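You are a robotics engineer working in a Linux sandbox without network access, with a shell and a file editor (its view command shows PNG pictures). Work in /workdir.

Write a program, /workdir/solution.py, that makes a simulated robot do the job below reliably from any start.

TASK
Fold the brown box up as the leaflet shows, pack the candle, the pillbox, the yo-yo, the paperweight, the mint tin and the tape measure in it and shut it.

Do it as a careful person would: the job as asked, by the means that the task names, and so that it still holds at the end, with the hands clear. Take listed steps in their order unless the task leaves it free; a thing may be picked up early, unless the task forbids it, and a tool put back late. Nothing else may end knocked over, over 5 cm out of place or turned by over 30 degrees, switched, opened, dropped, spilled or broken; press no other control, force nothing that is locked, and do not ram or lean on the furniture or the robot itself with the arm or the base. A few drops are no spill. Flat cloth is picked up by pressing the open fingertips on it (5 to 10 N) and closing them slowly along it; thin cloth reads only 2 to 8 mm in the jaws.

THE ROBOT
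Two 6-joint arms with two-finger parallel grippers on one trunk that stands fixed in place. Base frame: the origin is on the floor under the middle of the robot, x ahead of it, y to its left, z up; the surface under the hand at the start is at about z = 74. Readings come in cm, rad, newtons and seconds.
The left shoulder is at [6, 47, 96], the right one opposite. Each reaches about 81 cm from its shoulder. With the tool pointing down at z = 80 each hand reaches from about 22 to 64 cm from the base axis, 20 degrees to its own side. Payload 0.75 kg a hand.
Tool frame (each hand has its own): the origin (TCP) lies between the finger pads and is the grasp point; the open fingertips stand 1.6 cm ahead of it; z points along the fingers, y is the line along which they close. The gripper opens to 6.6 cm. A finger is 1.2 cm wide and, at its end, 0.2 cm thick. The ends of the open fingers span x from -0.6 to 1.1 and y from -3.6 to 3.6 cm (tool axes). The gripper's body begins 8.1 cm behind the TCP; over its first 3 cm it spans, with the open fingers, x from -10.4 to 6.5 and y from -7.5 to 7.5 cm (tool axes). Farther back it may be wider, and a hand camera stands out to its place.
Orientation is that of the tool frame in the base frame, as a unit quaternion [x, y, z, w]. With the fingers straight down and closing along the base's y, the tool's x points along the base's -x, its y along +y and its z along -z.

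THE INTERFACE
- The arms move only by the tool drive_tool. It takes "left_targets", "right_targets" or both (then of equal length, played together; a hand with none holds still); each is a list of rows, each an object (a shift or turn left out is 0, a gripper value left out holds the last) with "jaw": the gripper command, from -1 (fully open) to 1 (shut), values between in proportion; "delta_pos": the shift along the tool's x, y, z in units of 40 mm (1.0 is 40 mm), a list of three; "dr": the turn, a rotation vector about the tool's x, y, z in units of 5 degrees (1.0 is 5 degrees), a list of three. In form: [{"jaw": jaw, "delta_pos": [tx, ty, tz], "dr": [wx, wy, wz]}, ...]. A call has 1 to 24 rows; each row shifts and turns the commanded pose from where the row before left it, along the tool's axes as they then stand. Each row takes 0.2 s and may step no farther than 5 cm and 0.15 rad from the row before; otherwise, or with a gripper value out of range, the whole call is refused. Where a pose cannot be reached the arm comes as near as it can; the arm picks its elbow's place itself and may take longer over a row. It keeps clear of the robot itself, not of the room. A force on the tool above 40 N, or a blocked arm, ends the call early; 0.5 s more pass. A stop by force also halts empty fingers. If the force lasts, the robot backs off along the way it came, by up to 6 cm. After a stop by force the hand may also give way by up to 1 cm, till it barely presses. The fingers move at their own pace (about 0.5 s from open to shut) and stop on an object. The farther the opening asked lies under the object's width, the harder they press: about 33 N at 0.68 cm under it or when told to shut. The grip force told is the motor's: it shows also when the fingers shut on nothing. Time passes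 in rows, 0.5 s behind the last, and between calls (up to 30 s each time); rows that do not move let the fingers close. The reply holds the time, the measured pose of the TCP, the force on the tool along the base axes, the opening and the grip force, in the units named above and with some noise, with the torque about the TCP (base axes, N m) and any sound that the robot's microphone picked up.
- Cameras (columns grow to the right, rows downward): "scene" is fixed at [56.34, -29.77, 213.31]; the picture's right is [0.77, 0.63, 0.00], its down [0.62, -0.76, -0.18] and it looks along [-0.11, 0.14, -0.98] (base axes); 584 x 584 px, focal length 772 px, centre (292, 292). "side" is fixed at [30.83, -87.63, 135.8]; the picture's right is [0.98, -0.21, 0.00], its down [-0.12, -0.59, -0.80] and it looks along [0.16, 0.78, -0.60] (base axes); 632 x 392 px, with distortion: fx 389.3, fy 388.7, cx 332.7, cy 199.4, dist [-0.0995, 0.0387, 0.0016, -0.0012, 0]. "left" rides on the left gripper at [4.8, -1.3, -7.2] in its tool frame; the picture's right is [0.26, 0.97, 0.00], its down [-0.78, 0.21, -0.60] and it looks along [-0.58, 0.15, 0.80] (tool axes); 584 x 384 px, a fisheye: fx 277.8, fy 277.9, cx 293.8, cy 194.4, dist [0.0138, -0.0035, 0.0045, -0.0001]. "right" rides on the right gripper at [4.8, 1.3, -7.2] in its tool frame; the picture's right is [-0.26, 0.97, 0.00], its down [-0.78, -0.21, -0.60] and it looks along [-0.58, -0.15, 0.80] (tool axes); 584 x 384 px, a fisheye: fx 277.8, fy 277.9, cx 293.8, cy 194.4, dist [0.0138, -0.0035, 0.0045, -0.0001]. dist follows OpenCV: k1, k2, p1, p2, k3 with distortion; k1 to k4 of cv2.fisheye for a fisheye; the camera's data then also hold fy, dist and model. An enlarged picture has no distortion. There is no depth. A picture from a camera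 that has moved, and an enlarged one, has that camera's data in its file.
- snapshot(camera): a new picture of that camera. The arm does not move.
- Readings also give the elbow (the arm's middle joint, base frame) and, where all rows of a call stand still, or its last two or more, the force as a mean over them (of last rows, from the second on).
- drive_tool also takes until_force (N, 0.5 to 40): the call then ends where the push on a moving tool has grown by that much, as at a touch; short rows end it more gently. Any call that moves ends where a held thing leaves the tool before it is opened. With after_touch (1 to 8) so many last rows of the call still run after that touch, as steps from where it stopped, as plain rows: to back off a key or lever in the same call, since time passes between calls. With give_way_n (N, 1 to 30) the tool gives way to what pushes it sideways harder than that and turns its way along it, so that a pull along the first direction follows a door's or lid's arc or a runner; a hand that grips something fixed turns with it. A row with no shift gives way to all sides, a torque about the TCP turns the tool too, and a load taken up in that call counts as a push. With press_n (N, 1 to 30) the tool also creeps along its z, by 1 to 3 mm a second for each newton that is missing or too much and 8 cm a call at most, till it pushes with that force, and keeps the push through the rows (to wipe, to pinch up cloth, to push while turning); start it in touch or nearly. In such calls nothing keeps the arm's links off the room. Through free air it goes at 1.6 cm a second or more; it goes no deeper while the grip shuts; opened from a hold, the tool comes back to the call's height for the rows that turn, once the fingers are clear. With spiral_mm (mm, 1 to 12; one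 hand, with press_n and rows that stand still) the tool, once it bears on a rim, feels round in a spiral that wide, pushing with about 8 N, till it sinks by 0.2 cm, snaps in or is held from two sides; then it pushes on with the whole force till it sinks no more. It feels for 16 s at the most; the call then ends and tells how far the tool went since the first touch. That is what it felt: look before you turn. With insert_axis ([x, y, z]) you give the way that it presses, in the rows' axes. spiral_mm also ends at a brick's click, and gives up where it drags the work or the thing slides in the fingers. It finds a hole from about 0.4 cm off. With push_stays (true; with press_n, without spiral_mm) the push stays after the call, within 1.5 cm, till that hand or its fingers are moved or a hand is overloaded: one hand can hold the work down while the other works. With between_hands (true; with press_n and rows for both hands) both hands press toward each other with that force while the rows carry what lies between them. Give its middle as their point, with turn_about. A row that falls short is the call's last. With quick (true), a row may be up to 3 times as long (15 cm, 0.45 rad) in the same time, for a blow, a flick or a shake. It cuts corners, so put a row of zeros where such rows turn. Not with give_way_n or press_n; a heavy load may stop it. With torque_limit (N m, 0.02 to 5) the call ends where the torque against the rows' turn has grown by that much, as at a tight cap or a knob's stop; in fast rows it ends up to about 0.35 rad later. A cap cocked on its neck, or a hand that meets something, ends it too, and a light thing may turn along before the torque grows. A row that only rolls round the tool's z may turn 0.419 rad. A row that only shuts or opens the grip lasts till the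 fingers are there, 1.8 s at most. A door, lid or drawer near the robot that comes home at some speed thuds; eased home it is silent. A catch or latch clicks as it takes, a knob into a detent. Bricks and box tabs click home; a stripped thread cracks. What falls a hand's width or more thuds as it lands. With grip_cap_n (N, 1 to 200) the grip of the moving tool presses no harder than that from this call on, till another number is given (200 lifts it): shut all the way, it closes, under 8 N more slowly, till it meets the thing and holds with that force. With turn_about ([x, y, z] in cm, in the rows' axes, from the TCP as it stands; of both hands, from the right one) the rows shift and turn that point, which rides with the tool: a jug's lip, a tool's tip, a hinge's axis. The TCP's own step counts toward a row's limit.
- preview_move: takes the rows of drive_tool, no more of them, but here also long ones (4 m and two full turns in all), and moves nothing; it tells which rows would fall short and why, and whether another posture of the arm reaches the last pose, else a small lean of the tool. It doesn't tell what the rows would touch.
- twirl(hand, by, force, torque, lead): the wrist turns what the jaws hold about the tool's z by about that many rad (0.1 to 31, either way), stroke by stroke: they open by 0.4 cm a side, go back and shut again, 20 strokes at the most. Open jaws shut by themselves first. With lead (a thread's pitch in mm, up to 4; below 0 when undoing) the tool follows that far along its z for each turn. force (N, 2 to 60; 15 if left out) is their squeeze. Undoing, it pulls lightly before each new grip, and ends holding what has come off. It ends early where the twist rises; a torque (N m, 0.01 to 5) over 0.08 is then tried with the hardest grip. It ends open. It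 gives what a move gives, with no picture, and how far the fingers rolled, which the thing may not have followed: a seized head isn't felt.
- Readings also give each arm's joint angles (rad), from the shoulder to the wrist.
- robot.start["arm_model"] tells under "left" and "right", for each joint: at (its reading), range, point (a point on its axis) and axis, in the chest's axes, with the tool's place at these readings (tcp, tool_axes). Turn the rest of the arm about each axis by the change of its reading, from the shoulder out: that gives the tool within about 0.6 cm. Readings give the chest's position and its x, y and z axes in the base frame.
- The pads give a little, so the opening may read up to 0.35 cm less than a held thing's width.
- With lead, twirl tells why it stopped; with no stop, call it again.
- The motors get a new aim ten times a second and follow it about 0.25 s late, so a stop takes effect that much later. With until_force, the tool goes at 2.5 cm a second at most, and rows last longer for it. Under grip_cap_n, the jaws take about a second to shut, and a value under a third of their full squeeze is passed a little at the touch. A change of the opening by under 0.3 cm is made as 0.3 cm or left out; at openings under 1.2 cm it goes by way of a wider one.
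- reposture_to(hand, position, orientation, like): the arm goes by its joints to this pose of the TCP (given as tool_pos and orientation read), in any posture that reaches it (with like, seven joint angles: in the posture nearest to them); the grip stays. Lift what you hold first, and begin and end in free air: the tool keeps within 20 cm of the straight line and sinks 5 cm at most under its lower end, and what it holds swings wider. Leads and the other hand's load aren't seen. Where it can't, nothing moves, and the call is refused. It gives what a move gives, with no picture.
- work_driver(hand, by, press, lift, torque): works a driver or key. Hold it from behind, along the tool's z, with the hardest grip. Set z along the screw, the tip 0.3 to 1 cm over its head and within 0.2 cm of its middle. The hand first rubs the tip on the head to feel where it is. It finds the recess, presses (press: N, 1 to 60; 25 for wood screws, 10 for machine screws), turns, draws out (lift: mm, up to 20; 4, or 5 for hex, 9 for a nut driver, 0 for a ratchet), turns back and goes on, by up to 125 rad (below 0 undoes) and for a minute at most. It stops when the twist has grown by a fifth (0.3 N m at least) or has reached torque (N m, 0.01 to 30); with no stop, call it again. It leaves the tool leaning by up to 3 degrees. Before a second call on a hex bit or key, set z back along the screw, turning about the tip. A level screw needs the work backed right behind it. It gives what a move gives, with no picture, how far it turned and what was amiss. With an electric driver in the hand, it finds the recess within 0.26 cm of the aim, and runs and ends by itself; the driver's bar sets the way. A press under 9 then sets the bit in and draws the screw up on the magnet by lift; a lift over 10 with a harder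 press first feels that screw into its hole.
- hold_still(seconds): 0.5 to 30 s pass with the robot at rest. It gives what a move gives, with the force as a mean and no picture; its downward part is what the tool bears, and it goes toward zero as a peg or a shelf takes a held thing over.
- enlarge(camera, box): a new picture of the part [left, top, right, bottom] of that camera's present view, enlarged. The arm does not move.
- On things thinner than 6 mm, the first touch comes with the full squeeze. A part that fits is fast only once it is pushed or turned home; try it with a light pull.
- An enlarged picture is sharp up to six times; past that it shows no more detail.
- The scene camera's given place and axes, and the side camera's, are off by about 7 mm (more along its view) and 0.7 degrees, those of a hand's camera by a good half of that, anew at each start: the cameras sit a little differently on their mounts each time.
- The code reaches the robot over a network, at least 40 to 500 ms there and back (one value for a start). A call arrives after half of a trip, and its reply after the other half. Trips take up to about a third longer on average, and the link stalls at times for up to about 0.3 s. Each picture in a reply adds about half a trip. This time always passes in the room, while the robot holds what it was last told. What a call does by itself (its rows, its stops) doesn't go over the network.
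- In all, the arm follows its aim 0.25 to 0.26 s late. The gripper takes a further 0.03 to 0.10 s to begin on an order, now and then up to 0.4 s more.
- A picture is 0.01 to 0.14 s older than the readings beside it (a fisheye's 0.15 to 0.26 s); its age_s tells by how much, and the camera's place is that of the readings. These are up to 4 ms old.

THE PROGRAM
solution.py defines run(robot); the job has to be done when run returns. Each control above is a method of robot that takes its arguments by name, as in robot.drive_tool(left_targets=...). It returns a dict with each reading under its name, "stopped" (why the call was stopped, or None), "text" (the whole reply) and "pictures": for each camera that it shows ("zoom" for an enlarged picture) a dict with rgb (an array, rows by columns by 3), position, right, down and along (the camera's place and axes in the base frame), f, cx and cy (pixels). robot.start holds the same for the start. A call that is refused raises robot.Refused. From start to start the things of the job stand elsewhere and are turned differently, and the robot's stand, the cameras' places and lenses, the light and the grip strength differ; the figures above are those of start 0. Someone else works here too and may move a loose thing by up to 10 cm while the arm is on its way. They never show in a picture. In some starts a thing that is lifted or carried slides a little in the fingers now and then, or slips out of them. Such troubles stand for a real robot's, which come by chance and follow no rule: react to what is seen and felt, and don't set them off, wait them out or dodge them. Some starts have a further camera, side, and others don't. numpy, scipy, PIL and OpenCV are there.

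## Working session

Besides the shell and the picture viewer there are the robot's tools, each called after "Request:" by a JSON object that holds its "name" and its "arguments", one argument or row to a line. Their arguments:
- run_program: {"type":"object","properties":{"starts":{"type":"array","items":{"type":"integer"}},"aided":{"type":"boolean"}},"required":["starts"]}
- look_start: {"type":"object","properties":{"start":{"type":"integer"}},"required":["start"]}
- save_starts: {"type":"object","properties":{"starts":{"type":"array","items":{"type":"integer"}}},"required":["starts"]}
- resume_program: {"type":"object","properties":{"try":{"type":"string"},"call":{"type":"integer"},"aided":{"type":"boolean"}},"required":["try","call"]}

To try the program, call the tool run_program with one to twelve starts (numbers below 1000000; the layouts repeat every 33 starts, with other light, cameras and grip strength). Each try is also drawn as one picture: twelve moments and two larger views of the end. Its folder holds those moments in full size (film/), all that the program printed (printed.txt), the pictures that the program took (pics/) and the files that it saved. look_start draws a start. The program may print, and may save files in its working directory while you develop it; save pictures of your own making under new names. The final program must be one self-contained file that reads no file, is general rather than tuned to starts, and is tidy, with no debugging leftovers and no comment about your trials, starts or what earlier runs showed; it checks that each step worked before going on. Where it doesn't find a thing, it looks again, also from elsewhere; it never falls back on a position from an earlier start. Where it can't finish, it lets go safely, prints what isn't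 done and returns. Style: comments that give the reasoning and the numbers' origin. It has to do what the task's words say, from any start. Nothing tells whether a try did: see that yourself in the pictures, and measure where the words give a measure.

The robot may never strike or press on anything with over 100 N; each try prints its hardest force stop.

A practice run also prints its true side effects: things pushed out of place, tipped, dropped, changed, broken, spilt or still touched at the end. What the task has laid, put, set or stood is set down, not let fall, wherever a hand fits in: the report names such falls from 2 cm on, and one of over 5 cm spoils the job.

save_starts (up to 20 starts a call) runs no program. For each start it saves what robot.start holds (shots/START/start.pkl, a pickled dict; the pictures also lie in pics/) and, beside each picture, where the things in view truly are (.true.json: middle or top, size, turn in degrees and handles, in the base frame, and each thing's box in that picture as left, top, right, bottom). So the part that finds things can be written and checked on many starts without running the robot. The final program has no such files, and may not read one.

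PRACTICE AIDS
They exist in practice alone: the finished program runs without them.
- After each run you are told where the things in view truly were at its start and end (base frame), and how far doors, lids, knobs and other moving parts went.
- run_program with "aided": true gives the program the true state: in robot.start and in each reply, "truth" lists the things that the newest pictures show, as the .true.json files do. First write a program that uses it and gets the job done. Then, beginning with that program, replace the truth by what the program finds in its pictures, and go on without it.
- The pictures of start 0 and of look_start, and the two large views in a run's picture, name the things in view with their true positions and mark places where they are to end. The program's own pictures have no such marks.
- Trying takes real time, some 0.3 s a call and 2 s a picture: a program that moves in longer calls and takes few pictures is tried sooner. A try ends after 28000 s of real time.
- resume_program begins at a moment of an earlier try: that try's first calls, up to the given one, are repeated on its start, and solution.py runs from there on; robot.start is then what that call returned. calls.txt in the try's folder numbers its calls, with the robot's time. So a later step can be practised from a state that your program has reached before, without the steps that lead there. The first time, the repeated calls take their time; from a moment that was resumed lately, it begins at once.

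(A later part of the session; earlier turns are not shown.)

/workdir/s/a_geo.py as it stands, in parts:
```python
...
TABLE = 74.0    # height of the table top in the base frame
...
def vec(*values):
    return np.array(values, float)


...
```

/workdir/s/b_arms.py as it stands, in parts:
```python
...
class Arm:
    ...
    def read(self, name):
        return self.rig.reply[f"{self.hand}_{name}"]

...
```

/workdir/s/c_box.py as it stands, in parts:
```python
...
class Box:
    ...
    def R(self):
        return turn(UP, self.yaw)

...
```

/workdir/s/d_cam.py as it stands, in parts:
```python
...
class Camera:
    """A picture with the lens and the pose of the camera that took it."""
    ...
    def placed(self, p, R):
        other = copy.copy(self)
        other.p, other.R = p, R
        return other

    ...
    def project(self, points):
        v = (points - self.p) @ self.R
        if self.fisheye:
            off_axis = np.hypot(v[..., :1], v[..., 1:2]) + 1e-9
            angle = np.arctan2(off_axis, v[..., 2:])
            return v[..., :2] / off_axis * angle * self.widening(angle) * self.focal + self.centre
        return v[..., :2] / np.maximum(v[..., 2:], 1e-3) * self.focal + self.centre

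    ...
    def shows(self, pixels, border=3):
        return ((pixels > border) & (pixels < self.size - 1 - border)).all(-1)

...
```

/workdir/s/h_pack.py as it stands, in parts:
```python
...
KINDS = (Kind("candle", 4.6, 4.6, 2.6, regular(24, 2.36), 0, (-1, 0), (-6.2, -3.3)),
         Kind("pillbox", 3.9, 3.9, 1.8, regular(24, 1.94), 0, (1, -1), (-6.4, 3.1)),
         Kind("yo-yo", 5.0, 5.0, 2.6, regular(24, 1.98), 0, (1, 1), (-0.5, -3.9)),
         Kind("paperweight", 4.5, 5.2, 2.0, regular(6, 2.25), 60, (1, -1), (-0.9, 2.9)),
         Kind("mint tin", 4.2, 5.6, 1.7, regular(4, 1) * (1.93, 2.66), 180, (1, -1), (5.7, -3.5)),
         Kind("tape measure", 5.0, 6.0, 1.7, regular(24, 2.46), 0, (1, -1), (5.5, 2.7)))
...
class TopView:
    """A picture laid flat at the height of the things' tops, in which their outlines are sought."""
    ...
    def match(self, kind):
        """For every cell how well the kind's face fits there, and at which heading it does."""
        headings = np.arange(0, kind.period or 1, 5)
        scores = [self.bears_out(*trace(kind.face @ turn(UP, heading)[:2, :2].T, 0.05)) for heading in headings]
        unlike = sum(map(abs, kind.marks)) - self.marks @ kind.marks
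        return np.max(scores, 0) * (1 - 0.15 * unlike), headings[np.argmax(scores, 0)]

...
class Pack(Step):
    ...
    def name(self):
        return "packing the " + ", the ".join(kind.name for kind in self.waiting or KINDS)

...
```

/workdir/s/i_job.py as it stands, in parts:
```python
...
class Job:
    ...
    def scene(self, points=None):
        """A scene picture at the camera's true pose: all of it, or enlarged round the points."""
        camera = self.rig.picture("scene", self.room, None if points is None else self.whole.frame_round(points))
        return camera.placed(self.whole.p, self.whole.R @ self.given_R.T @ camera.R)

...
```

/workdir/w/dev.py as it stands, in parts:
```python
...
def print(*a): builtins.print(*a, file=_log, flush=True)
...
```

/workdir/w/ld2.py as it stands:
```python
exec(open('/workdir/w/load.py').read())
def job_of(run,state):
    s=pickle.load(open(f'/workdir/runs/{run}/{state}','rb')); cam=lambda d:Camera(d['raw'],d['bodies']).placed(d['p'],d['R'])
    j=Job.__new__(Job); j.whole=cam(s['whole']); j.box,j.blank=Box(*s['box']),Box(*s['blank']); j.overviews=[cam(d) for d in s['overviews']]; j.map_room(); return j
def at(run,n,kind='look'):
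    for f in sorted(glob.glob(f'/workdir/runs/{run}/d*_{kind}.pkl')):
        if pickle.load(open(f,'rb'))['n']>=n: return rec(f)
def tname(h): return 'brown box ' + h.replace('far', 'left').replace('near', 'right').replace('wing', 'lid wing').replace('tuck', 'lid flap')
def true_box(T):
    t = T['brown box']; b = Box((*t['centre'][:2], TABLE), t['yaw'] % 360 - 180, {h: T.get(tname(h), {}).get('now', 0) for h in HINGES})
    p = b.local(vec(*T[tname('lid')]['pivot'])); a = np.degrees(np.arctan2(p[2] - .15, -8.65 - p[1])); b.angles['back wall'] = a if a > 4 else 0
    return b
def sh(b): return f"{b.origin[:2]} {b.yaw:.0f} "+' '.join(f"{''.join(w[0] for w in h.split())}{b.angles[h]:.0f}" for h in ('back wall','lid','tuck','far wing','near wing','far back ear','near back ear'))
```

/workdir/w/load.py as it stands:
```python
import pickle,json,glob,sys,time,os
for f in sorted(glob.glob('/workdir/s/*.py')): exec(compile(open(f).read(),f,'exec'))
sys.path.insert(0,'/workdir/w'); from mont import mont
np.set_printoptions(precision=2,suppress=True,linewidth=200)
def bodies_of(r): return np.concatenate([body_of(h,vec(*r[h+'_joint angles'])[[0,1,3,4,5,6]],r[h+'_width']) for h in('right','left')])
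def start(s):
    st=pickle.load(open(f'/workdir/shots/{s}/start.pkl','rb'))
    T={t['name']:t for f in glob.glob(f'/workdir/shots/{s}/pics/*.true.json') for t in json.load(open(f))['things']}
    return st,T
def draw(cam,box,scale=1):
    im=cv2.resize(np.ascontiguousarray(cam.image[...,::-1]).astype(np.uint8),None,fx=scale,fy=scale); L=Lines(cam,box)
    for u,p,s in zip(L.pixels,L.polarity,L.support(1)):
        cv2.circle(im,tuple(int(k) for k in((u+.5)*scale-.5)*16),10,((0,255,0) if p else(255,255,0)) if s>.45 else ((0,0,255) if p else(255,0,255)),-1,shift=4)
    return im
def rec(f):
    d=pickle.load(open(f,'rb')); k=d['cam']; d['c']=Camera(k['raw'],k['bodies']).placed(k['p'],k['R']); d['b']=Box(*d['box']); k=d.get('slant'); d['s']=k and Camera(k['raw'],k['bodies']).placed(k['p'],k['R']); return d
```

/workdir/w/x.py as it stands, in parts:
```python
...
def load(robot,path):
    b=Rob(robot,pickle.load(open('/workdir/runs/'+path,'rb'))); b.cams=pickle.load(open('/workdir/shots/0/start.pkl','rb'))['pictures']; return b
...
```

View /workdir/w/m.png

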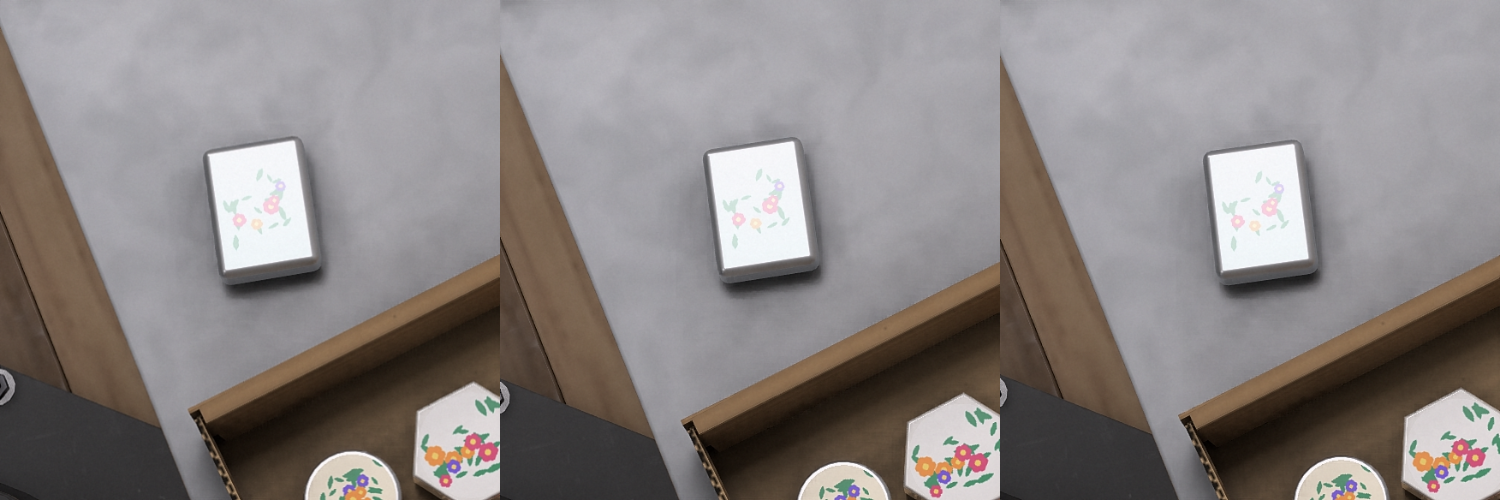

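```bash
cd /workdir; grep -n -E "^ *(87[3-9]|88[0-5])\b" runs/098_start32/calls.txt | cut -c1-170; ls runs/098_start32/pics | awk -F_ '{print $1"_"$2}' | grep png | sed -n 1,400p | tr '\n' ' ' | cut -c1-3000; cat runs/098_start32/pics/$(ls runs/098_start32/pics | grep json | tail -1)
```

```text
873:873 1570.4 s drive_tool
874:874 1574.2 s drive_tool
875:875 1574.4 s enlarge
876:876 1574.6 s snapshot
877:877 1578.7 s drive_tool
878:878 1578.8 s enlarge
879:879 1582.2 s drive_tool
880:880 1582.4 s enlarge
881:881 1584.0 s snapshot
882:882 1587.3 s drive_tool
883:883 1587.4 s snapshot
884:884 1612.5 s enlarge
885:885 1619.5 s drive_tool
000_left.png 000_right.png 000_scene.png 000_side.png 004_scene.png 005_zoom.png 010_right.png 011_zoom.png 015_right.png 016_zoom.png 019_right.png 020_zoom.png 024_right.png 025_zoom.png 029_right.png 030_zoom.png 033_right.png 034_zoom.png 038_right.png 039_zoom.png 043_right.png 044_zoom.png 048_zoom.png 049_right.png 053_left.png 054_zoom.png 057_left.png 058_zoom.png 062_left.png 063_zoom.png 066_left.png 067_zoom.png 071_left.png 072_zoom.png 076_left.png 077_zoom.png 080_left.png 081_zoom.png 085_left.png 086_zoom.png 089_zoom.png 090_right.png 094_zoom.png 1004_zoom.png 1005_right.png 1006_zoom.png 1007_zoom.png 1008_left.png 1010_right.png 1011_zoom.png 1035_zoom.png 1036_right.png 1037_zoom.png 1038_zoom.png 1039_left.png 1041_right.png 1042_zoom.png 1067_zoom.png 1068_right.png 1069_zoom.png 1070_zoom.png 1071_left.png 1073_right.png 1074_zoom.png 1098_zoom.png 1099_right.png 1100_zoom.png 1101_zoom.png 1102_left.png 1104_right.png 1105_zoom.png 1130_zoom.png 1131_right.png 1132_zoom.png 1133_zoom.png 1134_left.png 1136_right.png 1137_zoom.png 1161_zoom.png 1162_right.png 1163_zoom.png 1164_zoom.png 1165_left.png 1167_right.png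 1168_zoom.png 1192_zoom.png 1193_right.png 1194_zoom.png 1195_zoom.png 1196_left.png 1198_right.png 1199_zoom.png 119_zoom.png 120_right.png 1224_zoom.png 1225_right.png 1226_zoom.png 1227_zoom.png 1228_left.png 1230_right.png 1231_zoom.png 124_zoom.png 1256_zoom.png 1257_right.png 1258_zoom.png 1259_zoom.png 1260_left.png 1262_right.png 1263_zoom.png 1287_zoom.png 1288_right.png 1289_zoom.png 1290_zoom.png 1291_left.png 1293_right.png 1294_zoom.png 1319_zoom.png 1320_right.png 1321_zoom.png 1322_zoom.png 1323_left.png 1325_right.png 1326_zoom.png 1350_zoom.png 1351_right.png 1352_zoom.png 1353_zoom.png 1354_left.png 1356_right.png 1357_zoom.png 1382_zoom.png 1383_right.png 1384_zoom.png 1385_zoom.png 1386_left.png 1388_right.png 1389_zoom.png 1413_zoom.png 1414_right.png 1415_zoom.png 1416_zoom.png 1417_left.png 1419_right.png 141_zoom.png 1420_zoom.png 142_right.png 1445_zoom.png 1446_right.png 1447_zoom.png 1448_zoom.png 1449_left.png 1451_right.png 1452_zoom.png 146_zoom.png 1476_zoom.png 1477_right.png 1478_zoom.png 1479_zoom.png 1480_left.png 1482_right.png 1483_zoom.png 1508_zoom.png 1509_right.png 1510_zoom.png 1511_zoom.png 1512_left.png 1514_right.png 1515_zoom.png 1538_zoom.png 1539_right.png 1540_zoom.png 1541_zoom.png 1542_left.png 1544_right.png 1545_zoom.png 1570_zoom.png 1571_right.png 1572_zoom.png 1573_zoom.png 1574_left.png 1576_right.png 1577_zoom.png 1601_zoom.png 1602_right.png 1603_zoom.png 1604_zoom.png 1605_left.png 1607_right.png 1608_zoom.png 1633_zoom.png 1634_right.png 1635_zoom.png 1636_zoom.png 1637_left.png 1639_right.png 1640_zoom.png 1664_zoom.png 1665_right.png 167_zoom.png 168_right.png 172_zoom.png 180_zoom.png 181_right.png 184_zoom.png 208_zoom.png 209_right.png 212_zoom.png 231_zoom.png 232_right.png 236_zoom.png 256_zoom.png 257_right.png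 261_zoom.png 281_zoom.png 282_ri
{"position": [30.58, -23.16, 177.87], "right": [0.9188, -0.3946, 0.0], "down": [-0.379, -0.8826, -0.2782], "along": [0.1098, 0.2557, -0.9605], "f": 2977.5, "cx": 572.1, "cy": 137.1, "age_s": 0.123}
```

```bash
cd /workdir; ls runs/098_start32/pics | grep -E '^(8[7-9]|9[0-3])[0-9]_.*png' | tr '\n' ' '; cat >> w/ld2.py <<'E'
def pic(run,name,j,bodies=np.zeros((0,4))):
    d=json.load(open(f'/workdir/runs/{run}/pics/{name}.json')); d['rgb']=cv2.imread(f'/workdir/runs/{run}/pics/{name}.png')[...,::-1]
    c=Camera(d,bodies,j.room)
    if name.endswith(('zoom','scene')):
        g=Camera({**json.load(open(f'/workdir/runs/{run}/pics/000_scene.json')),'rgb':d['rgb']},bodies).R; c=c.placed(j.whole.p,j.whole.R@g.T@c.R)
    return c
E
cat > w/t31.py <<'E'
exec(open("/workdir/w/ld2.py").read())
run='098_start32'
j=job_of(run,'state_663.pkl')
names=[os.path.basename(f)[:-4] for f in sorted(glob.glob(f'/workdir/runs/{run}/pics/*_zoom.png')) if 895<int(os.path.basename(f).split('_')[0])<912]
ims=[]
for nm in names:
    c=pic(run,nm,j); v=TopView(c,vec(24,-4),vec(40,12),TABLE+2.6); k=KINDS[4]
    s,h=v.match(k); cell=np.unravel_index(s.argmax(),s.shape); print(nm,c.focal,s[cell].round(2),h[cell],v.grid.xy[cell],v.marks[cell], s[cell]/(1-.15*(2-v.marks[cell]@k.marks)))
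    ims.append(cv2.resize(v.image[...,::-1].astype(np.uint8),(400,400)))
cv2.imwrite('/workdir/w/m.png',np.hstack(ims))
E
python3 w/t31.py
```

```text
870_right.png 871_zoom.png 874_left.png 891_zoom.png 892_right.png 894_zoom.png 899_right.png 908_zoom.png 918_zoom.png 919_right.png 920_zoom.png 922_left.png 938_zoom.png 939_right.png 908_zoom [843.3 843.3] 0.32 95 [36.38  1.5 ] [ 0.83 -1.  ] 0.3314117193222046
```

```bash
cd /workdir; ls runs/098_start32/pics | grep -E '^(8[7-9]|9[0-3])[0-9]_.*png' | tr '\n' ' '; python3 - <<'E'
exec(open("/workdir/w/ld2.py").read())
run='098_start32'
j=job_of(run,'state_663.pkl')
ims=[]
for nm in ['891_zoom','894_zoom','899_right','908_zoom','918_zoom','920_zoom','922_left']:
    c=pic(run,nm,j); v=TopView(c,vec(24,-4),vec(40,12),TABLE+2.6); k=KINDS[4]
    s,h=v.match(k); cell=np.unravel_index(s.argmax(),s.shape); print(nm,c.focal,s[cell].round(2),h[cell],v.grid.xy[cell],v.marks[cell], s[cell]/(1-.15*(2-v.marks[cell]@k.marks)))
    ims.append(np.vstack([cv2.resize(c.image[...,::-1].astype(np.uint8),(280,280)),cv2.resize(v.image[...,::-1].astype(np.uint8),(280,280))]))
cv2.imwrite('/workdir/w/m.png',np.hstack(ims))
E
```

```text
870_right.png 871_zoom.png 874_left.png 891_zoom.png 892_right.png 894_zoom.png 899_right.png 908_zoom.png 918_zoom.png 919_right.png 920_zoom.png 922_left.png 938_zoom.png 939_right.png 891_zoom [1027.4 1027.4] 0.29 0 [32.12  3.38] [ 0.27 -1.  ] 0.32119664549827576
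894_zoom [840.9 840.9] 0.29 0 [26.88  0.38] [-0.32 -1.  ] 0.35752207040786743
899_right [277.8 277.9] 0.33 0 [32.   3.5] [ 0.77 -1.  ] 0.34415826201438904
908_zoom [843.3 843.3] 0.32 95 [36.38  1.5 ] [ 0.83 -1.  ] 0.3314117193222046
918_zoom [1027.4 1027.4] 0.26 90 [27.62 -0.38] [-0.37 -1.  ] 0.33218321204185486
920_zoom [840.9 840.9] 0.25 0 [26.88  0.38] [-0.33 -1.  ] 0.31077080965042114
922_left [277.8 277.9] 0.0 0 [24. -4.] [-1. -1.] 0.0
```

View /workdir/w/m.png

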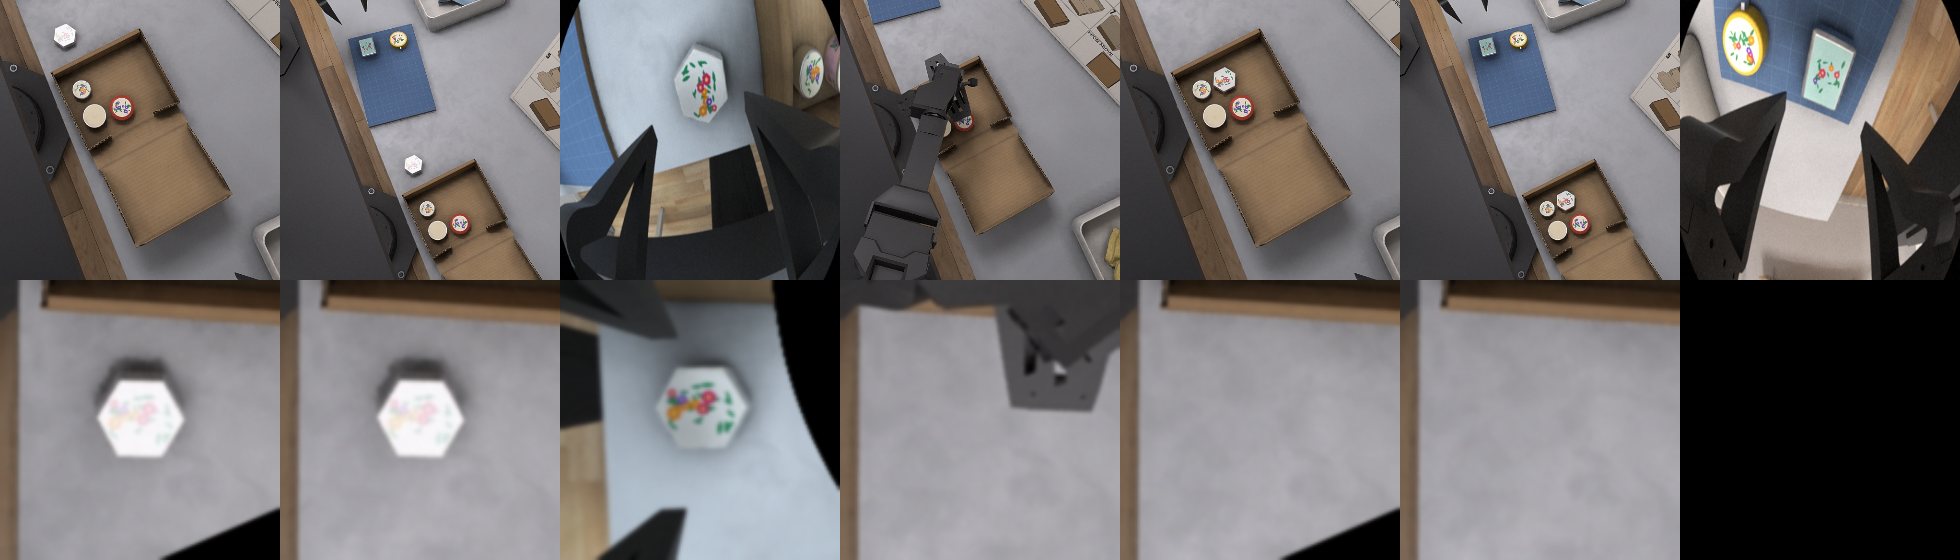

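```bash
cd /workdir; python3 - <<'E'
exec(open("/workdir/w/ld2.py").read())
run='098_start32'
j=job_of(run,'state_663.pkl')
ims=[]
names=[os.path.basename(f)[:-4] for f in sorted(glob.glob(f'/workdir/runs/{run}/pics/*.png')) if 937<int(os.path.basename(f).split('_')[0])<958]
for nm in names:
    c=pic(run,nm,j); v=TopView(c,vec(24,-4),vec(40,12),TABLE+2.6); k=KINDS[4]
    s,h=v.match(k); cell=np.unravel_index(s.argmax(),s.shape); print(nm,c.focal,s[cell].round(2),h[cell],v.grid.xy[cell],v.marks[cell], s[cell]/(1-.15*(2-v.marks[cell]@k.marks)))
    ims.append(np.vstack([cv2.resize(c.image[...,::-1].astype(np.uint8),(240,240)),cv2.resize(v.image[...,::-1].astype(np.uint8),(240,240))]))
cv2.imwrite('/workdir/w/m.png',np.hstack(ims))
E
```

```text
938_zoom [1027.4 1027.4] 0.53 165 [32.12  4.38] [ 0.11 -1.  ] 0.6082955598831177
939_right [277.8 277.9] 0.24 85 [38.    6.88] [-0.17 -1.  ] 0.289124459028244
941_zoom [840.9 840.9] 0.52 165 [32.12  4.38] [ 0.08 -1.  ] 0.5997471809387207
943_zoom [597.9 597.9] 0.5 165 [32.    4.38] [ 0.05 -1.  ] 0.5803802013397217
944_left [277.8 277.9] 0.41 165 [34.5   2.25] [ 0.06 -1.  ] 0.4761146903038025
947_right [277.8 277.9] 0.27 90 [27.62  4.75] [ 0.04 -1.  ] 0.31629425287246704
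948_zoom [3008.2 3008.2] 0.56 165 [32.12  4.38] [ 0.12 -1.  ] 0.6501423120498657
```

View /workdir/w/m.png

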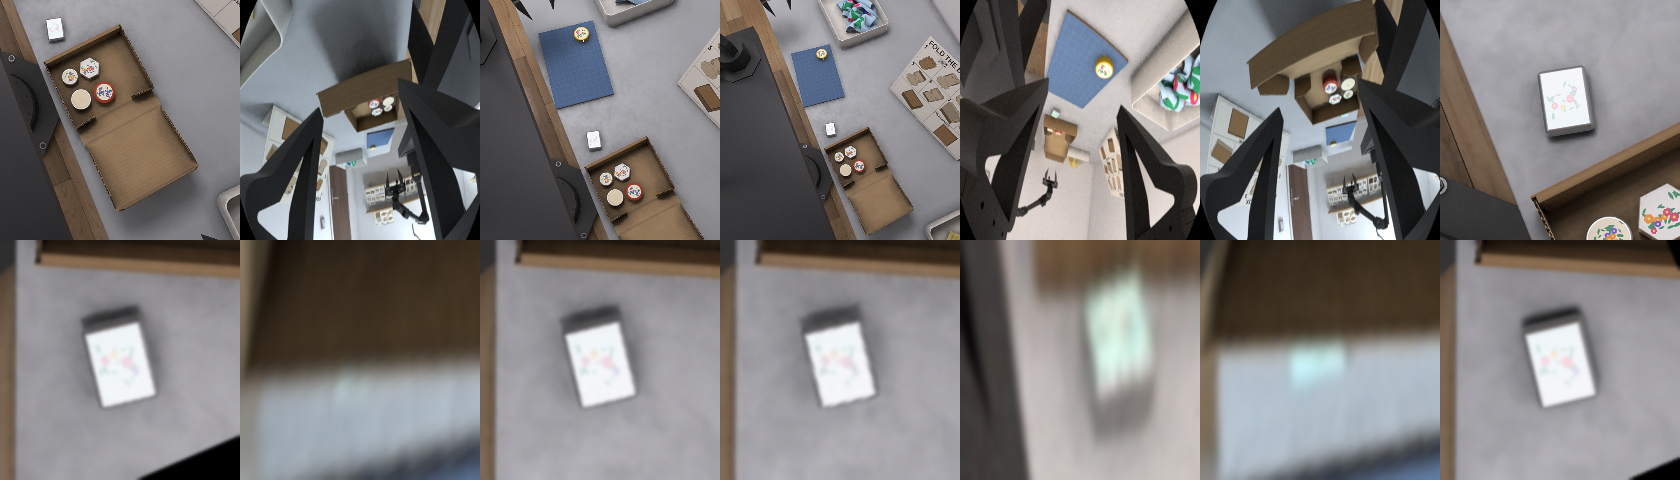

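```bash
cd /workdir; python3 - <<'E'
exec(open("/workdir/w/load.py").read())
res={}
for f in glob.glob('/workdir/runs/*/pics/000_scene.json')+glob.glob('/workdir/shots/*/pics/*scene.json'):
    n=int(re.search(r'(?:start|shots/)(\d+)',f)[1])
    if n in res: continue
    d=json.load(open(f)); w=cv2.imread(f[:-4]+'png')
    if w is None: continue
    c=Camera({**d,'rgb':w},None); ys=np.arange(-90,70.)
    lim=[]
    for x in (28,40,52):
        ok=c.shows(c.project(np.c_[0*ys+x,ys,0*ys+75])); lim.append((ys[ok].min(),ys[ok].max()))
    res[n]=lim
for n in sorted(res,key=lambda n:-max(k[0] for k in res[n]))[:14]: print(n,n%33,np.array(res[n]).T.tolist())
print(len(res)); print(sorted([(min(k[1] for k in v),n) for n,v in res.items()])[:8])
E
cat s/c_box.py | head -90
```

```text
130 31 [[-44.0, -47.0, -51.0], [57.0, 55.0, 53.0]]
20 20 [[-54.0, -51.0, -45.0], [69.0, 69.0, 69.0]]
31 31 [[-46.0, -62.0, -76.0], [51.0, 63.0, 69.0]]
9 9 [[-48.0, -58.0, -62.0], [69.0, 69.0, 69.0]]
123 24 [[-48.0, -49.0, -50.0], [47.0, 49.0, 51.0]]
42 9 [[-49.0, -50.0, -50.0], [46.0, 43.0, 40.0]]
116 17 [[-49.0, -55.0, -61.0], [69.0, 69.0, 69.0]]
32 32 [[-49.0, -54.0, -59.0], [69.0, 69.0, 69.0]]
73 7 [[-58.0, -54.0, -49.0], [47.0, 56.0, 65.0]]
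35 2 [[-50.0, -61.0, -65.0], [69.0, 69.0, 69.0]]
2 2 [[-51.0, -63.0, -63.0], [69.0, 69.0, 69.0]]
14 14 [[-58.0, -55.0, -51.0], [67.0, 69.0, 69.0]]
50 17 [[-63.0, -57.0, -51.0], [69.0, 69.0, 69.0]]
7 7 [[-58.0, -54.0, -51.0], [49.0, 55.0, 61.0]]
75
[(np.float64(33.0), 28), (np.float64(33.0), 29), (np.float64(36.0), 45), (np.float64(38.0), 33), (np.float64(39.0), 3), (np.float64(40.0), 42), (np.float64(42.0), 10), (np.float64(42.0), 12)]


# ----------------------------------------------------------------------------------------------- box model
# Box frame: origin under the middle of the floor, Y toward the front wall, X toward the "far" side (the box
# is worked with its front to the robot's left). Outlines are measured on the flat blank.

CARD = 0.3                          # thickness; every hinge lies in the middle of it
HALF_WIDTH, HALF_DEPTH = 10.15, 8.65
WALL, ROLL_TOP, INNER_WALL, BACK_WALL, LID = 4.51, 0.67, 4.29, 4.57, 16.28     # hinge to hinge or edge
RIM = 4.8                           # height of the rolled front wall
ENDS = {"far": 1, "near": -1}


class Panel(NamedTuple):
    parent: Optional[str]
    hinge: np.ndarray       # middle of the crease, on the flat blank
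    out: np.ndarray         # direction from the crease to the free edge, on the flat blank
    outline: list           # counter-clockwise


def mirrored(points):
    return [(-x, y) for x, y in points[::-1]]


def blank_panels():
    def panel(parent, x, y, out, outline):
        return Panel(parent, vec(x, y, CARD / 2), out, outline)

    def across(parent, y, out, half):
        return panel(parent, 0, y, out, half + mirrored(half))

    panels = {
        "floor": across(None, 0, Y, [(10.15, -8.65), (10.15, 8.65)]),
        "front wall": across("floor", 8.65, Y, [(10.2, 8.65), (10.33, 9.25), (10.33, 13.16)]),
        "wall top": across("front wall", 13.16, Y, [(9.92, 13.16), (9.92, 13.83)]),
        "inner wall": across("wall top", 13.83, Y, [(9.92, 13.83), (9.62, 18.12), (7.37, 18.12), (7.18, 18.43),
                                                    (4.08, 18.43), (3.88, 18.12)]),
        "back wall": across("floor", -8.65, -Y, [(10.19, -13.22), (10.19, -8.65)]),
        "lid": across("back wall", -13.22, -Y, [(9.66, -29.5), (9.66, -13.22)]),
        "tuck": across("lid", -29.5, -Y, [(8.08, -33.24), (9.28, -29.5)]),
    }
    for end, s in ENDS.items():
        flip = list if s > 0 else mirrored
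        side = f"{end} side"
        panels[side] = panel("floor", 10.15 * s, 0, s * X, flip([(10.15, -8.3), (14.7, -8.3), (14.7, 8.3),
                                                                 (10.15, 8.3)]))
        panels[f"{end} front ear"] = panel(side, 12.5 * s, 8.3, Y, flip([
            (10.52, 8.3), (14.51, 8.3), (14.51, 12.2), (13.52, 14.17), (10.52, 14.17)]))
        panels[f"{end} back ear"] = panel(side, 12.5 * s, -8.3, -Y, flip([
            (10.52, -8.3), (10.52, -13.63), (13.52, -13.63), (14.51, -11.62), (14.51, -8.3)]))
        panels[f"{end} wing"] = panel("lid", 9.66 * s, -22.5, s * X, flip([
            (9.66, -13.8), (9.66, -28.95), (13.45, -27.45), (13.45, -17.93), (12.47, -16.05), (11.52, -14.78),
            (10.61, -14.08)]))
    return panels


PANELS = blank_panels()
NAMES = list(PANELS)
HINGES = NAMES[1:]
CELL, CORNER = 0.04, vec(-16, -35)      # grain and origin of the blank's raster


def blank_raster():
    """Which panel each point of the flat blank belongs to; -1 beside it."""
    raster = np.full((1400, 800), -1, np.int16)
    for k, panel in enumerate(PANELS.values()):
        corners = ((np.array(panel.outline) - CORNER) / CELL - 0.5) * 16
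        cv2.fillPoly(raster, [np.round(corners).astype(np.int32)], k, shift=4)
    return raster


RASTER = blank_raster()


def panel_under(xy):
    cells = np.clip((xy - CORNER) / CELL, 0, [799, 1399]).astype(int)
    return RASTER[cells[..., 1], cells[..., 0]]


def edge_samples(spacing=0.45):
    """Points along all cut edges and creases: panel, place, outward normal and the crease's hinge or 0."""
    samples = []
    for k, panel in enumerate(PANELS.values()):
        corners = np.array(panel.outline, float)
        for a, b in zip(corners, np.roll(corners, -1, 0)):
            length = np.linalg.norm(b - a)
            count, normal = int((length - 0.3) / spacing), vec(b[1] - a[1], a[0] - b[0]) / length
            for share in (np.arange(count) + 0.5) / max(count, 1):
                place = a + (b - a) * (0.15 + share * (length - 0.3)) / length
                beyond = panel_under(place + 0.08 * normal)
```

```bash
cd /workdir; sed -n 1,330p s/g_steps.py
```

```text
# ------------------------------------------------------------------------------------------- folding steps
# All poses here are in the box frame. A step tells what room it needs, works, and is judged by the next look.

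class Step:
    name = ""
    hinges = ()     # creases that the step may change a lot, in the order in which to look for them
    tries = 4

    def done(self, job):
        raise NotImplementedError

    def will_do(self, job):
        """Whether the job can go on although the tries are used up."""
        return False

    def needs(self, box):
        raise NotImplementedError

    def run(self, job):
        raise NotImplementedError


def blend(keys, count):
    """`count` + 1 rows spread evenly through a table of key rows."""
    places = np.linspace(0, len(keys) - 1, count + 1)
    return np.array([np.interp(places, range(len(keys)), column) for column in np.transpose(keys)]).T


def tipped(degrees):
    """Fingers pointing down and by this much toward the box's front."""
    return vec(0, sin(degrees), -cos(degrees))


class Pin:
    """A hand that holds the box down by pressing on a spot of it."""

    def __init__(self, hand, spot, pitches, opening):
        # The fingers close across the box, which turns the hand's bulky side away from the other hand.
        self.need = Need(hand, {k: [hand_at(spot, tipped(k), SIDE[hand] * X, opening)] for k in pitches})

    def press(self, job, glance=False):
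        arm, pose = job.arms[self.need.hand], self.need.ways[job.way(self.need)][0]
        job.hover(arm, pose, glance=glance)
        arm.line(job.world(pose), step=1.5)
        arm.bear(23)


class Flap(NamedTuple):
    hinge: np.ndarray
    out: np.ndarray
    length: float
    sign: int


FLAPS = {"far side": Flap(PANELS["far side"].hinge, X, 4.55, -1),
         "near side": Flap(PANELS["near side"].hinge, -X, 4.55, 1),
         "far wing": Flap(PANELS["far wing"].hinge, X, 3.79, -1),
         "near wing": Flap(PANELS["near wing"].hinge, -X, 3.79, 1),
         "tuck": Flap(PANELS["tuck"].hinge, -Y, 3.74, -1),
         "wall top": Flap(vec(0, 13.5, CARD / 2), Y, 4.62, 1)}      # its two creases act as one


def bend_of(box):
    return box.angles["wall top"] + box.angles["inner wall"]


def resting(bent):
    """The angle to which a crease springs back after it was bent so far."""
    return max(0.55 * bent - 4.6, 0)


class Fold(Step):
    """Fold a flap with one hand: the inner fingertip holds the card down, the outer finger folds."""
    tries = 14
    ROLL = 48           # the hand rolls outward no farther, or its finger rail meets the table
    PAD_LEAN = 6        # a finger's inner face falls back from its tip by this angle

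    def __init__(self, hinge, wanted, least, bend_to):
        """The flap is to rest at `wanted` degrees, for which it is bent to `bend_to`."""
        self.name, self.hinges, self.flap = f"folding the {hinge}", (hinge,), FLAPS[hinge]
        self.wanted, self.least, self.bend_to = wanted, least, bend_to
        self.felt = 0.0         # where the flap rests, going by how far the jaws carried it
        self.deeper = 0.02      # by how much the outer fingertip is pressed in farther than the inner one
        # A firm grip keeps the edge on the outer fingertip as the crease breaks. On the front strip it would
        # drag the inner fingertip over the first of the two creases.
        self.firmly = 11 if hinge == "wall top" else 14.5
        self.just_lifted = False
        flap, signs = self.flap, (self.flap.sign, -self.flap.sign)
        self.lifting = Need("right", {
            (sign, lean, top): [self.pose(0.8, k, flap.length + 0.8, sign, lean) for k in (-6, top / 2, top)]
            for lean in (0, 10, -10) for top in (45, 40) for sign in signs})
        self.pinching = Need("right", {(sign, lean): [self.pose(*k, sign, lean) for k in (
            (1.5, 0, WIDE), (1.5, 24, 5.5), (1.5, self.ROLL, 5), (3.9, 0, WIDE), (3.9, self.ROLL, 1))]
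            for sign in signs for lean in (0, 10, -10, 18, -18)})

    def angle(self, box):
        """Pictures tell small angles only to about 10 degrees; there the feel decides, unless they belie it.

        A lift that slipped may have raised the flap all the same, so after a lift they count less that error."""
        seen = bend_of(box) if self.hinges == ("wall top",) else box.angles[self.hinges[0]]
        return seen if seen >= 30 else max(self.felt * (self.felt < 40), (seen - 9) * self.just_lifted, 0)

    def done(self, job):
        return self.angle(job.box) >= self.wanted

    def will_do(self, job):
        return self.angle(job.box) >= self.least

    def lies_flat(self, box):
        return self.angle(box) < 9      # the edge is then too low for a pad to get under it

    def needs(self, box):
        return [self.lifting, self.pinching] if self.lies_flat(box) else [self.pinching]

    def run(self, job):
        start = self.angle(job.box)
        self.just_lifted, self.felt = self.lies_flat(job.box), 0.0
        if self.just_lifted:
            self.lift(job, job.right)
        else:
            self.pinch(job, job.right, min(start, 100))

    def pose(self, inset, roll, width, sign, lean, opening=None, rise=0.0):
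        """The inner fingertip stands `inset` inside the crease."""
        tip = self.flap.hinge - self.flap.out * inset + UP * CARD / 2
        # A fingertip that rolls or leans stands on its edge or corner, a little higher.
        raised = tip + UP * (rise + 0.15 * sin(roll) + 0.6 * abs(sin(lean)))
        return straddle(raised, self.flap.out, roll, width, sign, opening).pitched(lean * sign, tip)

    def lift(self, job, arm):
        """Pinch the flat flap between its cut edge and a fingertip inside its crease, and roll it up."""
        sign, lean, top = job.way(self.lifting)
        width = min(self.flap.length + 2.1, WIDE)
        # Both tips have to bear: the inner one to hold by friction, the outer one to get all of the 3 mm edge.
        step_down = CARD - 0.03 + self.deeper
        roll = -np.degrees(step_down / width)

        def pose(roll, gap=width, opening=None, rise=0.0):
            inset = (width + gap) / 2 - self.flap.length - 0.45     # the outer tip starts 0.45 cm off the edge
            return job.world(self.pose(inset, roll, gap, sign, lean, opening, rise + max(-sin(roll) * gap - CARD, 0)))

        job.hover(arm, job.box.own(pose(roll, opening=width)))
        arm.line(pose(roll, rise=0.6))
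        arm.settle()
        arm.push = -5 * UP
        arm.line(pose(roll), step=0.4)
        arm.bear(27)
        for _ in range(2):
            roll -= np.degrees(step_down / width + sign * arm.pose().R[2, 1])
            arm.follow([pose(roll)] * 2)
        # While both tips share the push, a harder grip would drag the inner one over the card.
        held = arm.grip(0, cap=11)
        if self.hinges == ("wall top",) and held < self.flap.length + 0.4:
            self.deeper -= 0.03     # the inner wall's crease must not break first; the other would then stay flat
            raise Snag("the inner fingertip slid over the crease")
        # The crease resists most just before it breaks, and more so if hurried, so the first rows are short.
        for goal, rows in ((4, 3), (14, 4), (22, 2), (30, 2), (top, 3)):
            arm.ease_off()
            arm.follow(pose(k, held) for k in np.linspace(roll, goal, rows + 1)[1:])
            roll, arm.cap = goal, self.firmly
            if arm.read("width") < min(held, self.flap.length + 0.5) - 0.5 - roll / 60:
                break
            self.felt = resting(1.3 * (roll + 3))       # the flap is a shorter lever than the pinch, and turns more
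        if self.felt < 5 and self.hinges != ("wall top",):
            self.deeper, self.firmly = min(self.deeper + 0.02, 0.04), min(self.firmly + 1.5, 19)
        arm.unload(rise=0.5)
        arm.cap = 200
        arm.follow(job.world(self.pose(0, k, gap, sign, lean, gap, 0.6))
                   for k, gap in blend([(roll, arm.read("width")), (min(roll, 10), WIDE)], 4)[1:])

    def pinch_plan(self, inset, start):
        """Rows of flap angle, hand roll and opening that keep the flap's edge on one spot of the outer pad."""
        def outer_face(angle):      # root, direction and edge, seen from the inner fingertip
            way = vec(cos(angle), sin(angle))
            root = vec(inset + way[1] * CARD / 2, -(way[0] + 1) * CARD / 2)
            return root, way, root + self.flap.length * way

        spot, roll, rows = min(outer_face(start)[2][1], 2.2), 0.0, []
        for angle in np.linspace(start, self.bend_to, int(max(self.bend_to - start, 0) / 5) + 2):
            edge = outer_face(min(angle, 125))[2]
            follows = np.arctan2(edge[1], edge[0]) - np.arcsin(min(spot / np.linalg.norm(edge), 0.99))
            roll = min(self.ROLL, max(roll, np.degrees(follows)))
            hand = np.array([(cos(roll), sin(roll)), (-sin(roll), cos(roll))])
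            root, way, edge = (hand @ k for k in outer_face(angle))
            width = edge[0] - max(edge[1], 0) * np.tan(np.radians(self.PAD_LEAN))
            if root[1] < 0 < way[1] - 1e-3:     # past upright it is the fingertip that bears on the face
                width = max(width * (edge[1] > 0), root[0] - way[0] * root[1] / way[1])
            # With the flap nearly in line with the pinch, closing would only crush it.
            if rows and (width < 0.5 or (roll == self.ROLL and angle - roll < 42 and angle < 95)):
                break
            rows.append((angle, roll, width))
        return np.array(rows)

    def pinch(self, job, arm, start):
        """Stand the inner fingertip inside the crease and close the outer finger over the raised flap."""
        sign, lean = job.way(self.pinching)
        if start >= self.wanted - 4:
            self.wanted -= 2        # a crease that comes this near may have given all it can
        inset = min(3.9, WIDE - 0.5 - self.flap.length * cos(start) - sin(start) * CARD / 2)
        plan = self.pinch_plan(inset, start)
        _, roll, width = plan[0]

        def pose(roll, width, opening, rise=0.0):
            return self.pose(inset, roll, width, sign, lean, opening, rise)

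        job.hover(arm, pose(roll, WIDE, WIDE))
        arm.line(job.world(pose(roll, WIDE, WIDE, 0.5)))
        arm.settle(0.12, 2)
        arm.push = -5 * UP
        arm.line(job.world(pose(roll, WIDE, WIDE)))
        arm.bear(22)
        arm.cap = 10
        arm.follow(job.world(pose(roll, *k)) for k in blend([(WIDE, WIDE), (width, width - 0.8)], 3)[1:])
        stalled = 0.4 + np.clip(arm.read("width") - width, 0, 0.5)      # the jaws may be off the plan from the start
        for first in range(1, len(plan), 5):
            # The jaws are asked for less than the plan so that they press; the flap holds them back by `lag`.
            part, lag = plan[first:first + 5], np.clip(arm.read("width") - arm.opening, 0, 0.8)
            asked = np.maximum(part[:, 2] - np.where(part[:, 0] < 100, 0.8, 0.3), 0)
            arm.cap = 10 if part[0, 0] < 100 else 20
            arm.ease_off()
            arm.follow(job.world(pose(roll, min(k + lag, width), k)) for (_, roll, width), k in zip(part, asked))
            angle, roll, width = part[-1]
            if arm.read("width") > width + stalled:
                break
            if arm.read("finger_force") > 3:
                self.felt = resting(angle)
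        arm.unload(rise=0.4)
        arm.cap = 200
        arm.follow(job.world(pose(roll, gap, gap, 0.4))
                   for roll, gap in blend([(roll, arm.read("width")), (15, WIDE)], 8)[1:])


class Ear(Step):
    """Turn an ear in: one fingertip stands on the floor and the other swings the ear round it.

    The outer finger leans away at first so that it pushes low; a push at the top would fold the side over."""
    # Heading of the outer finger, roll, opening, share of the lean.
    SWING = blend([(-54, 6, 6.6, 1), (-38, 6, 6.6, 1), (-20, 5, 6.3, 1), (0, 4, 5.3, 0.75), (18, 4, 3.9, 0.33),
                   (33, 4, 2.5, 0), (40, 4, 1.0, 0)], 24)

    def __init__(self, end, place):
        self.name, self.hinges = f"turning the {end} {place} ear in", (f"{end} side", f"{end} {place} ear")
        self.along, self.inward = (Y if place == "front" else -Y), -ENDS[end] * X
        self.tip = self.along * 5.8 - self.inward * (HALF_WIDTH - 2.2) + UP * CARD
        self.ways = {(first, lean, sign): [self.pose(row, lean, sign) for row in self.SWING[first::4]]
                     for lean in (24, 20) for first in (0, 4) for sign in (1, -1)}

    def pose(self, row, lean, sign, width=None):
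        heading, roll, planned, share = row
        tip, width = self.tip + UP * 0.5 * sin(lean * share), width or planned
        pose = straddle(tip, self.along * cos(heading) + self.inward * sin(heading), roll, width, sign, width)
        return pose.pitched(-lean * share * sign * self.inward[0] * self.along[1], tip)

    def done(self, job):
        return job.box.angles[self.hinges[1]] >= 55

    def will_do(self, job):
        return job.box.angles[self.hinges[1]] >= 42

    def needs(self, box):
        """Where room is short the first rows are left out, unless the ear is seen to stand outward."""
        outward = box.angles[self.hinges[1]] < -12
        return [Need("right", {way: poses for way, poses in self.ways.items() if not (outward and way[0])})]

    def run(self, job):
        arm, (first, *way) = job.right, job.way(*self.needs(job.box))
        start, aside = self.pose(self.SWING[first], *way), 0.3 * self.along - 1.1 * self.inward
        job.hover(arm, start.shifted(aside))
        arm.line(job.world(start.shifted(aside + 0.6 * UP)))
        arm.line(job.world(start.shifted(0.5 * UP)), step=0.6)
        arm.settle(0.15, 2)
        arm.push = -5 * UP
        arm.line(job.world(start))
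        arm.bear(21)
        arm.cap = 8
        for last in range(first + 4, len(self.SWING), 4):
            arm.ease_off()
            arm.follow(job.world(self.pose(row, *way)) for row in self.SWING[last - 3:last + 1])
            if arm.read("width") > self.SWING[last, 2] + 0.5:
                break
        arm.follow(job.world(self.pose(self.SWING[last - k], *way, min(WIDE, self.SWING[last, 2] + k)))
                   for k in range(1, 5))
        arm.cap = 200


FRONT_HINGE = PANELS["front wall"].hinge


class RaiseFront(Step):
    """The left finger gets under the bent-up inner wall and swings the whole strip up; the right pins the floor.

    It pushes 7.8 cm from the hinge, since a shorter lever bends the wall's top crease instead."""
    name, hinges = "raising the front wall", ("front wall",)

    def __init__(self):
        self.pin = Pin("right", vec(4, -2, CARD), (20,), 4)
        self.need = Need("left", {(roll, pitch): [self.pose(*k, pitch) for k in [(11.4, 2.5, -40), (10, 0.5, -40)]
                                                  + self.stroke(roll)[4::2] + self.retreat(roll)]
                                  for pitch in (0, -8, 8) for roll in (-12, -26, -40)})

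    @staticmethod
    def stroke(roll):
        """Fingertip from the hinge (y, z) and the hand's roll, which ends as given."""
        return [(8.2, 0.5, -40), (7.9, 1.6, -40)] + [(7.8 * cos(k), 7.8 * sin(k), end) for k, end
                                                     in np.linspace((22, -40), (106, roll), 7)]

    @staticmethod
    def retreat(roll):
        return [(3, 7.8, min(roll, -25)), (6, 7.5, min(roll, -25)), (8, 12, -20)]

    @staticmethod
    def pose(y, z, roll, pitch):
        tip = FRONT_HINGE + vec(0, y, z)
        return straddle_outer(tip, Y, roll, 5.5, 1, 5.5).pitched(pitch, tip)

    def done(self, job):
        wall = job.box.angles["front wall"]
        return wall >= 24 and wall + bend_of(job.box) / 2 >= 40     # pictures confuse the wall's rise with the bend

    def needs(self, box):
        return [self.pin.need, self.need]

    def run(self, job):
        arm, (roll, pitch) = job.left, job.way(self.need)
        end = max(job.box.front_profile()[0][2, 0], 7.5) + 0.7

        def through(*rows, step):
            arm.line(*(job.world(self.pose(*row, pitch)) for row in rows), step=step)
```

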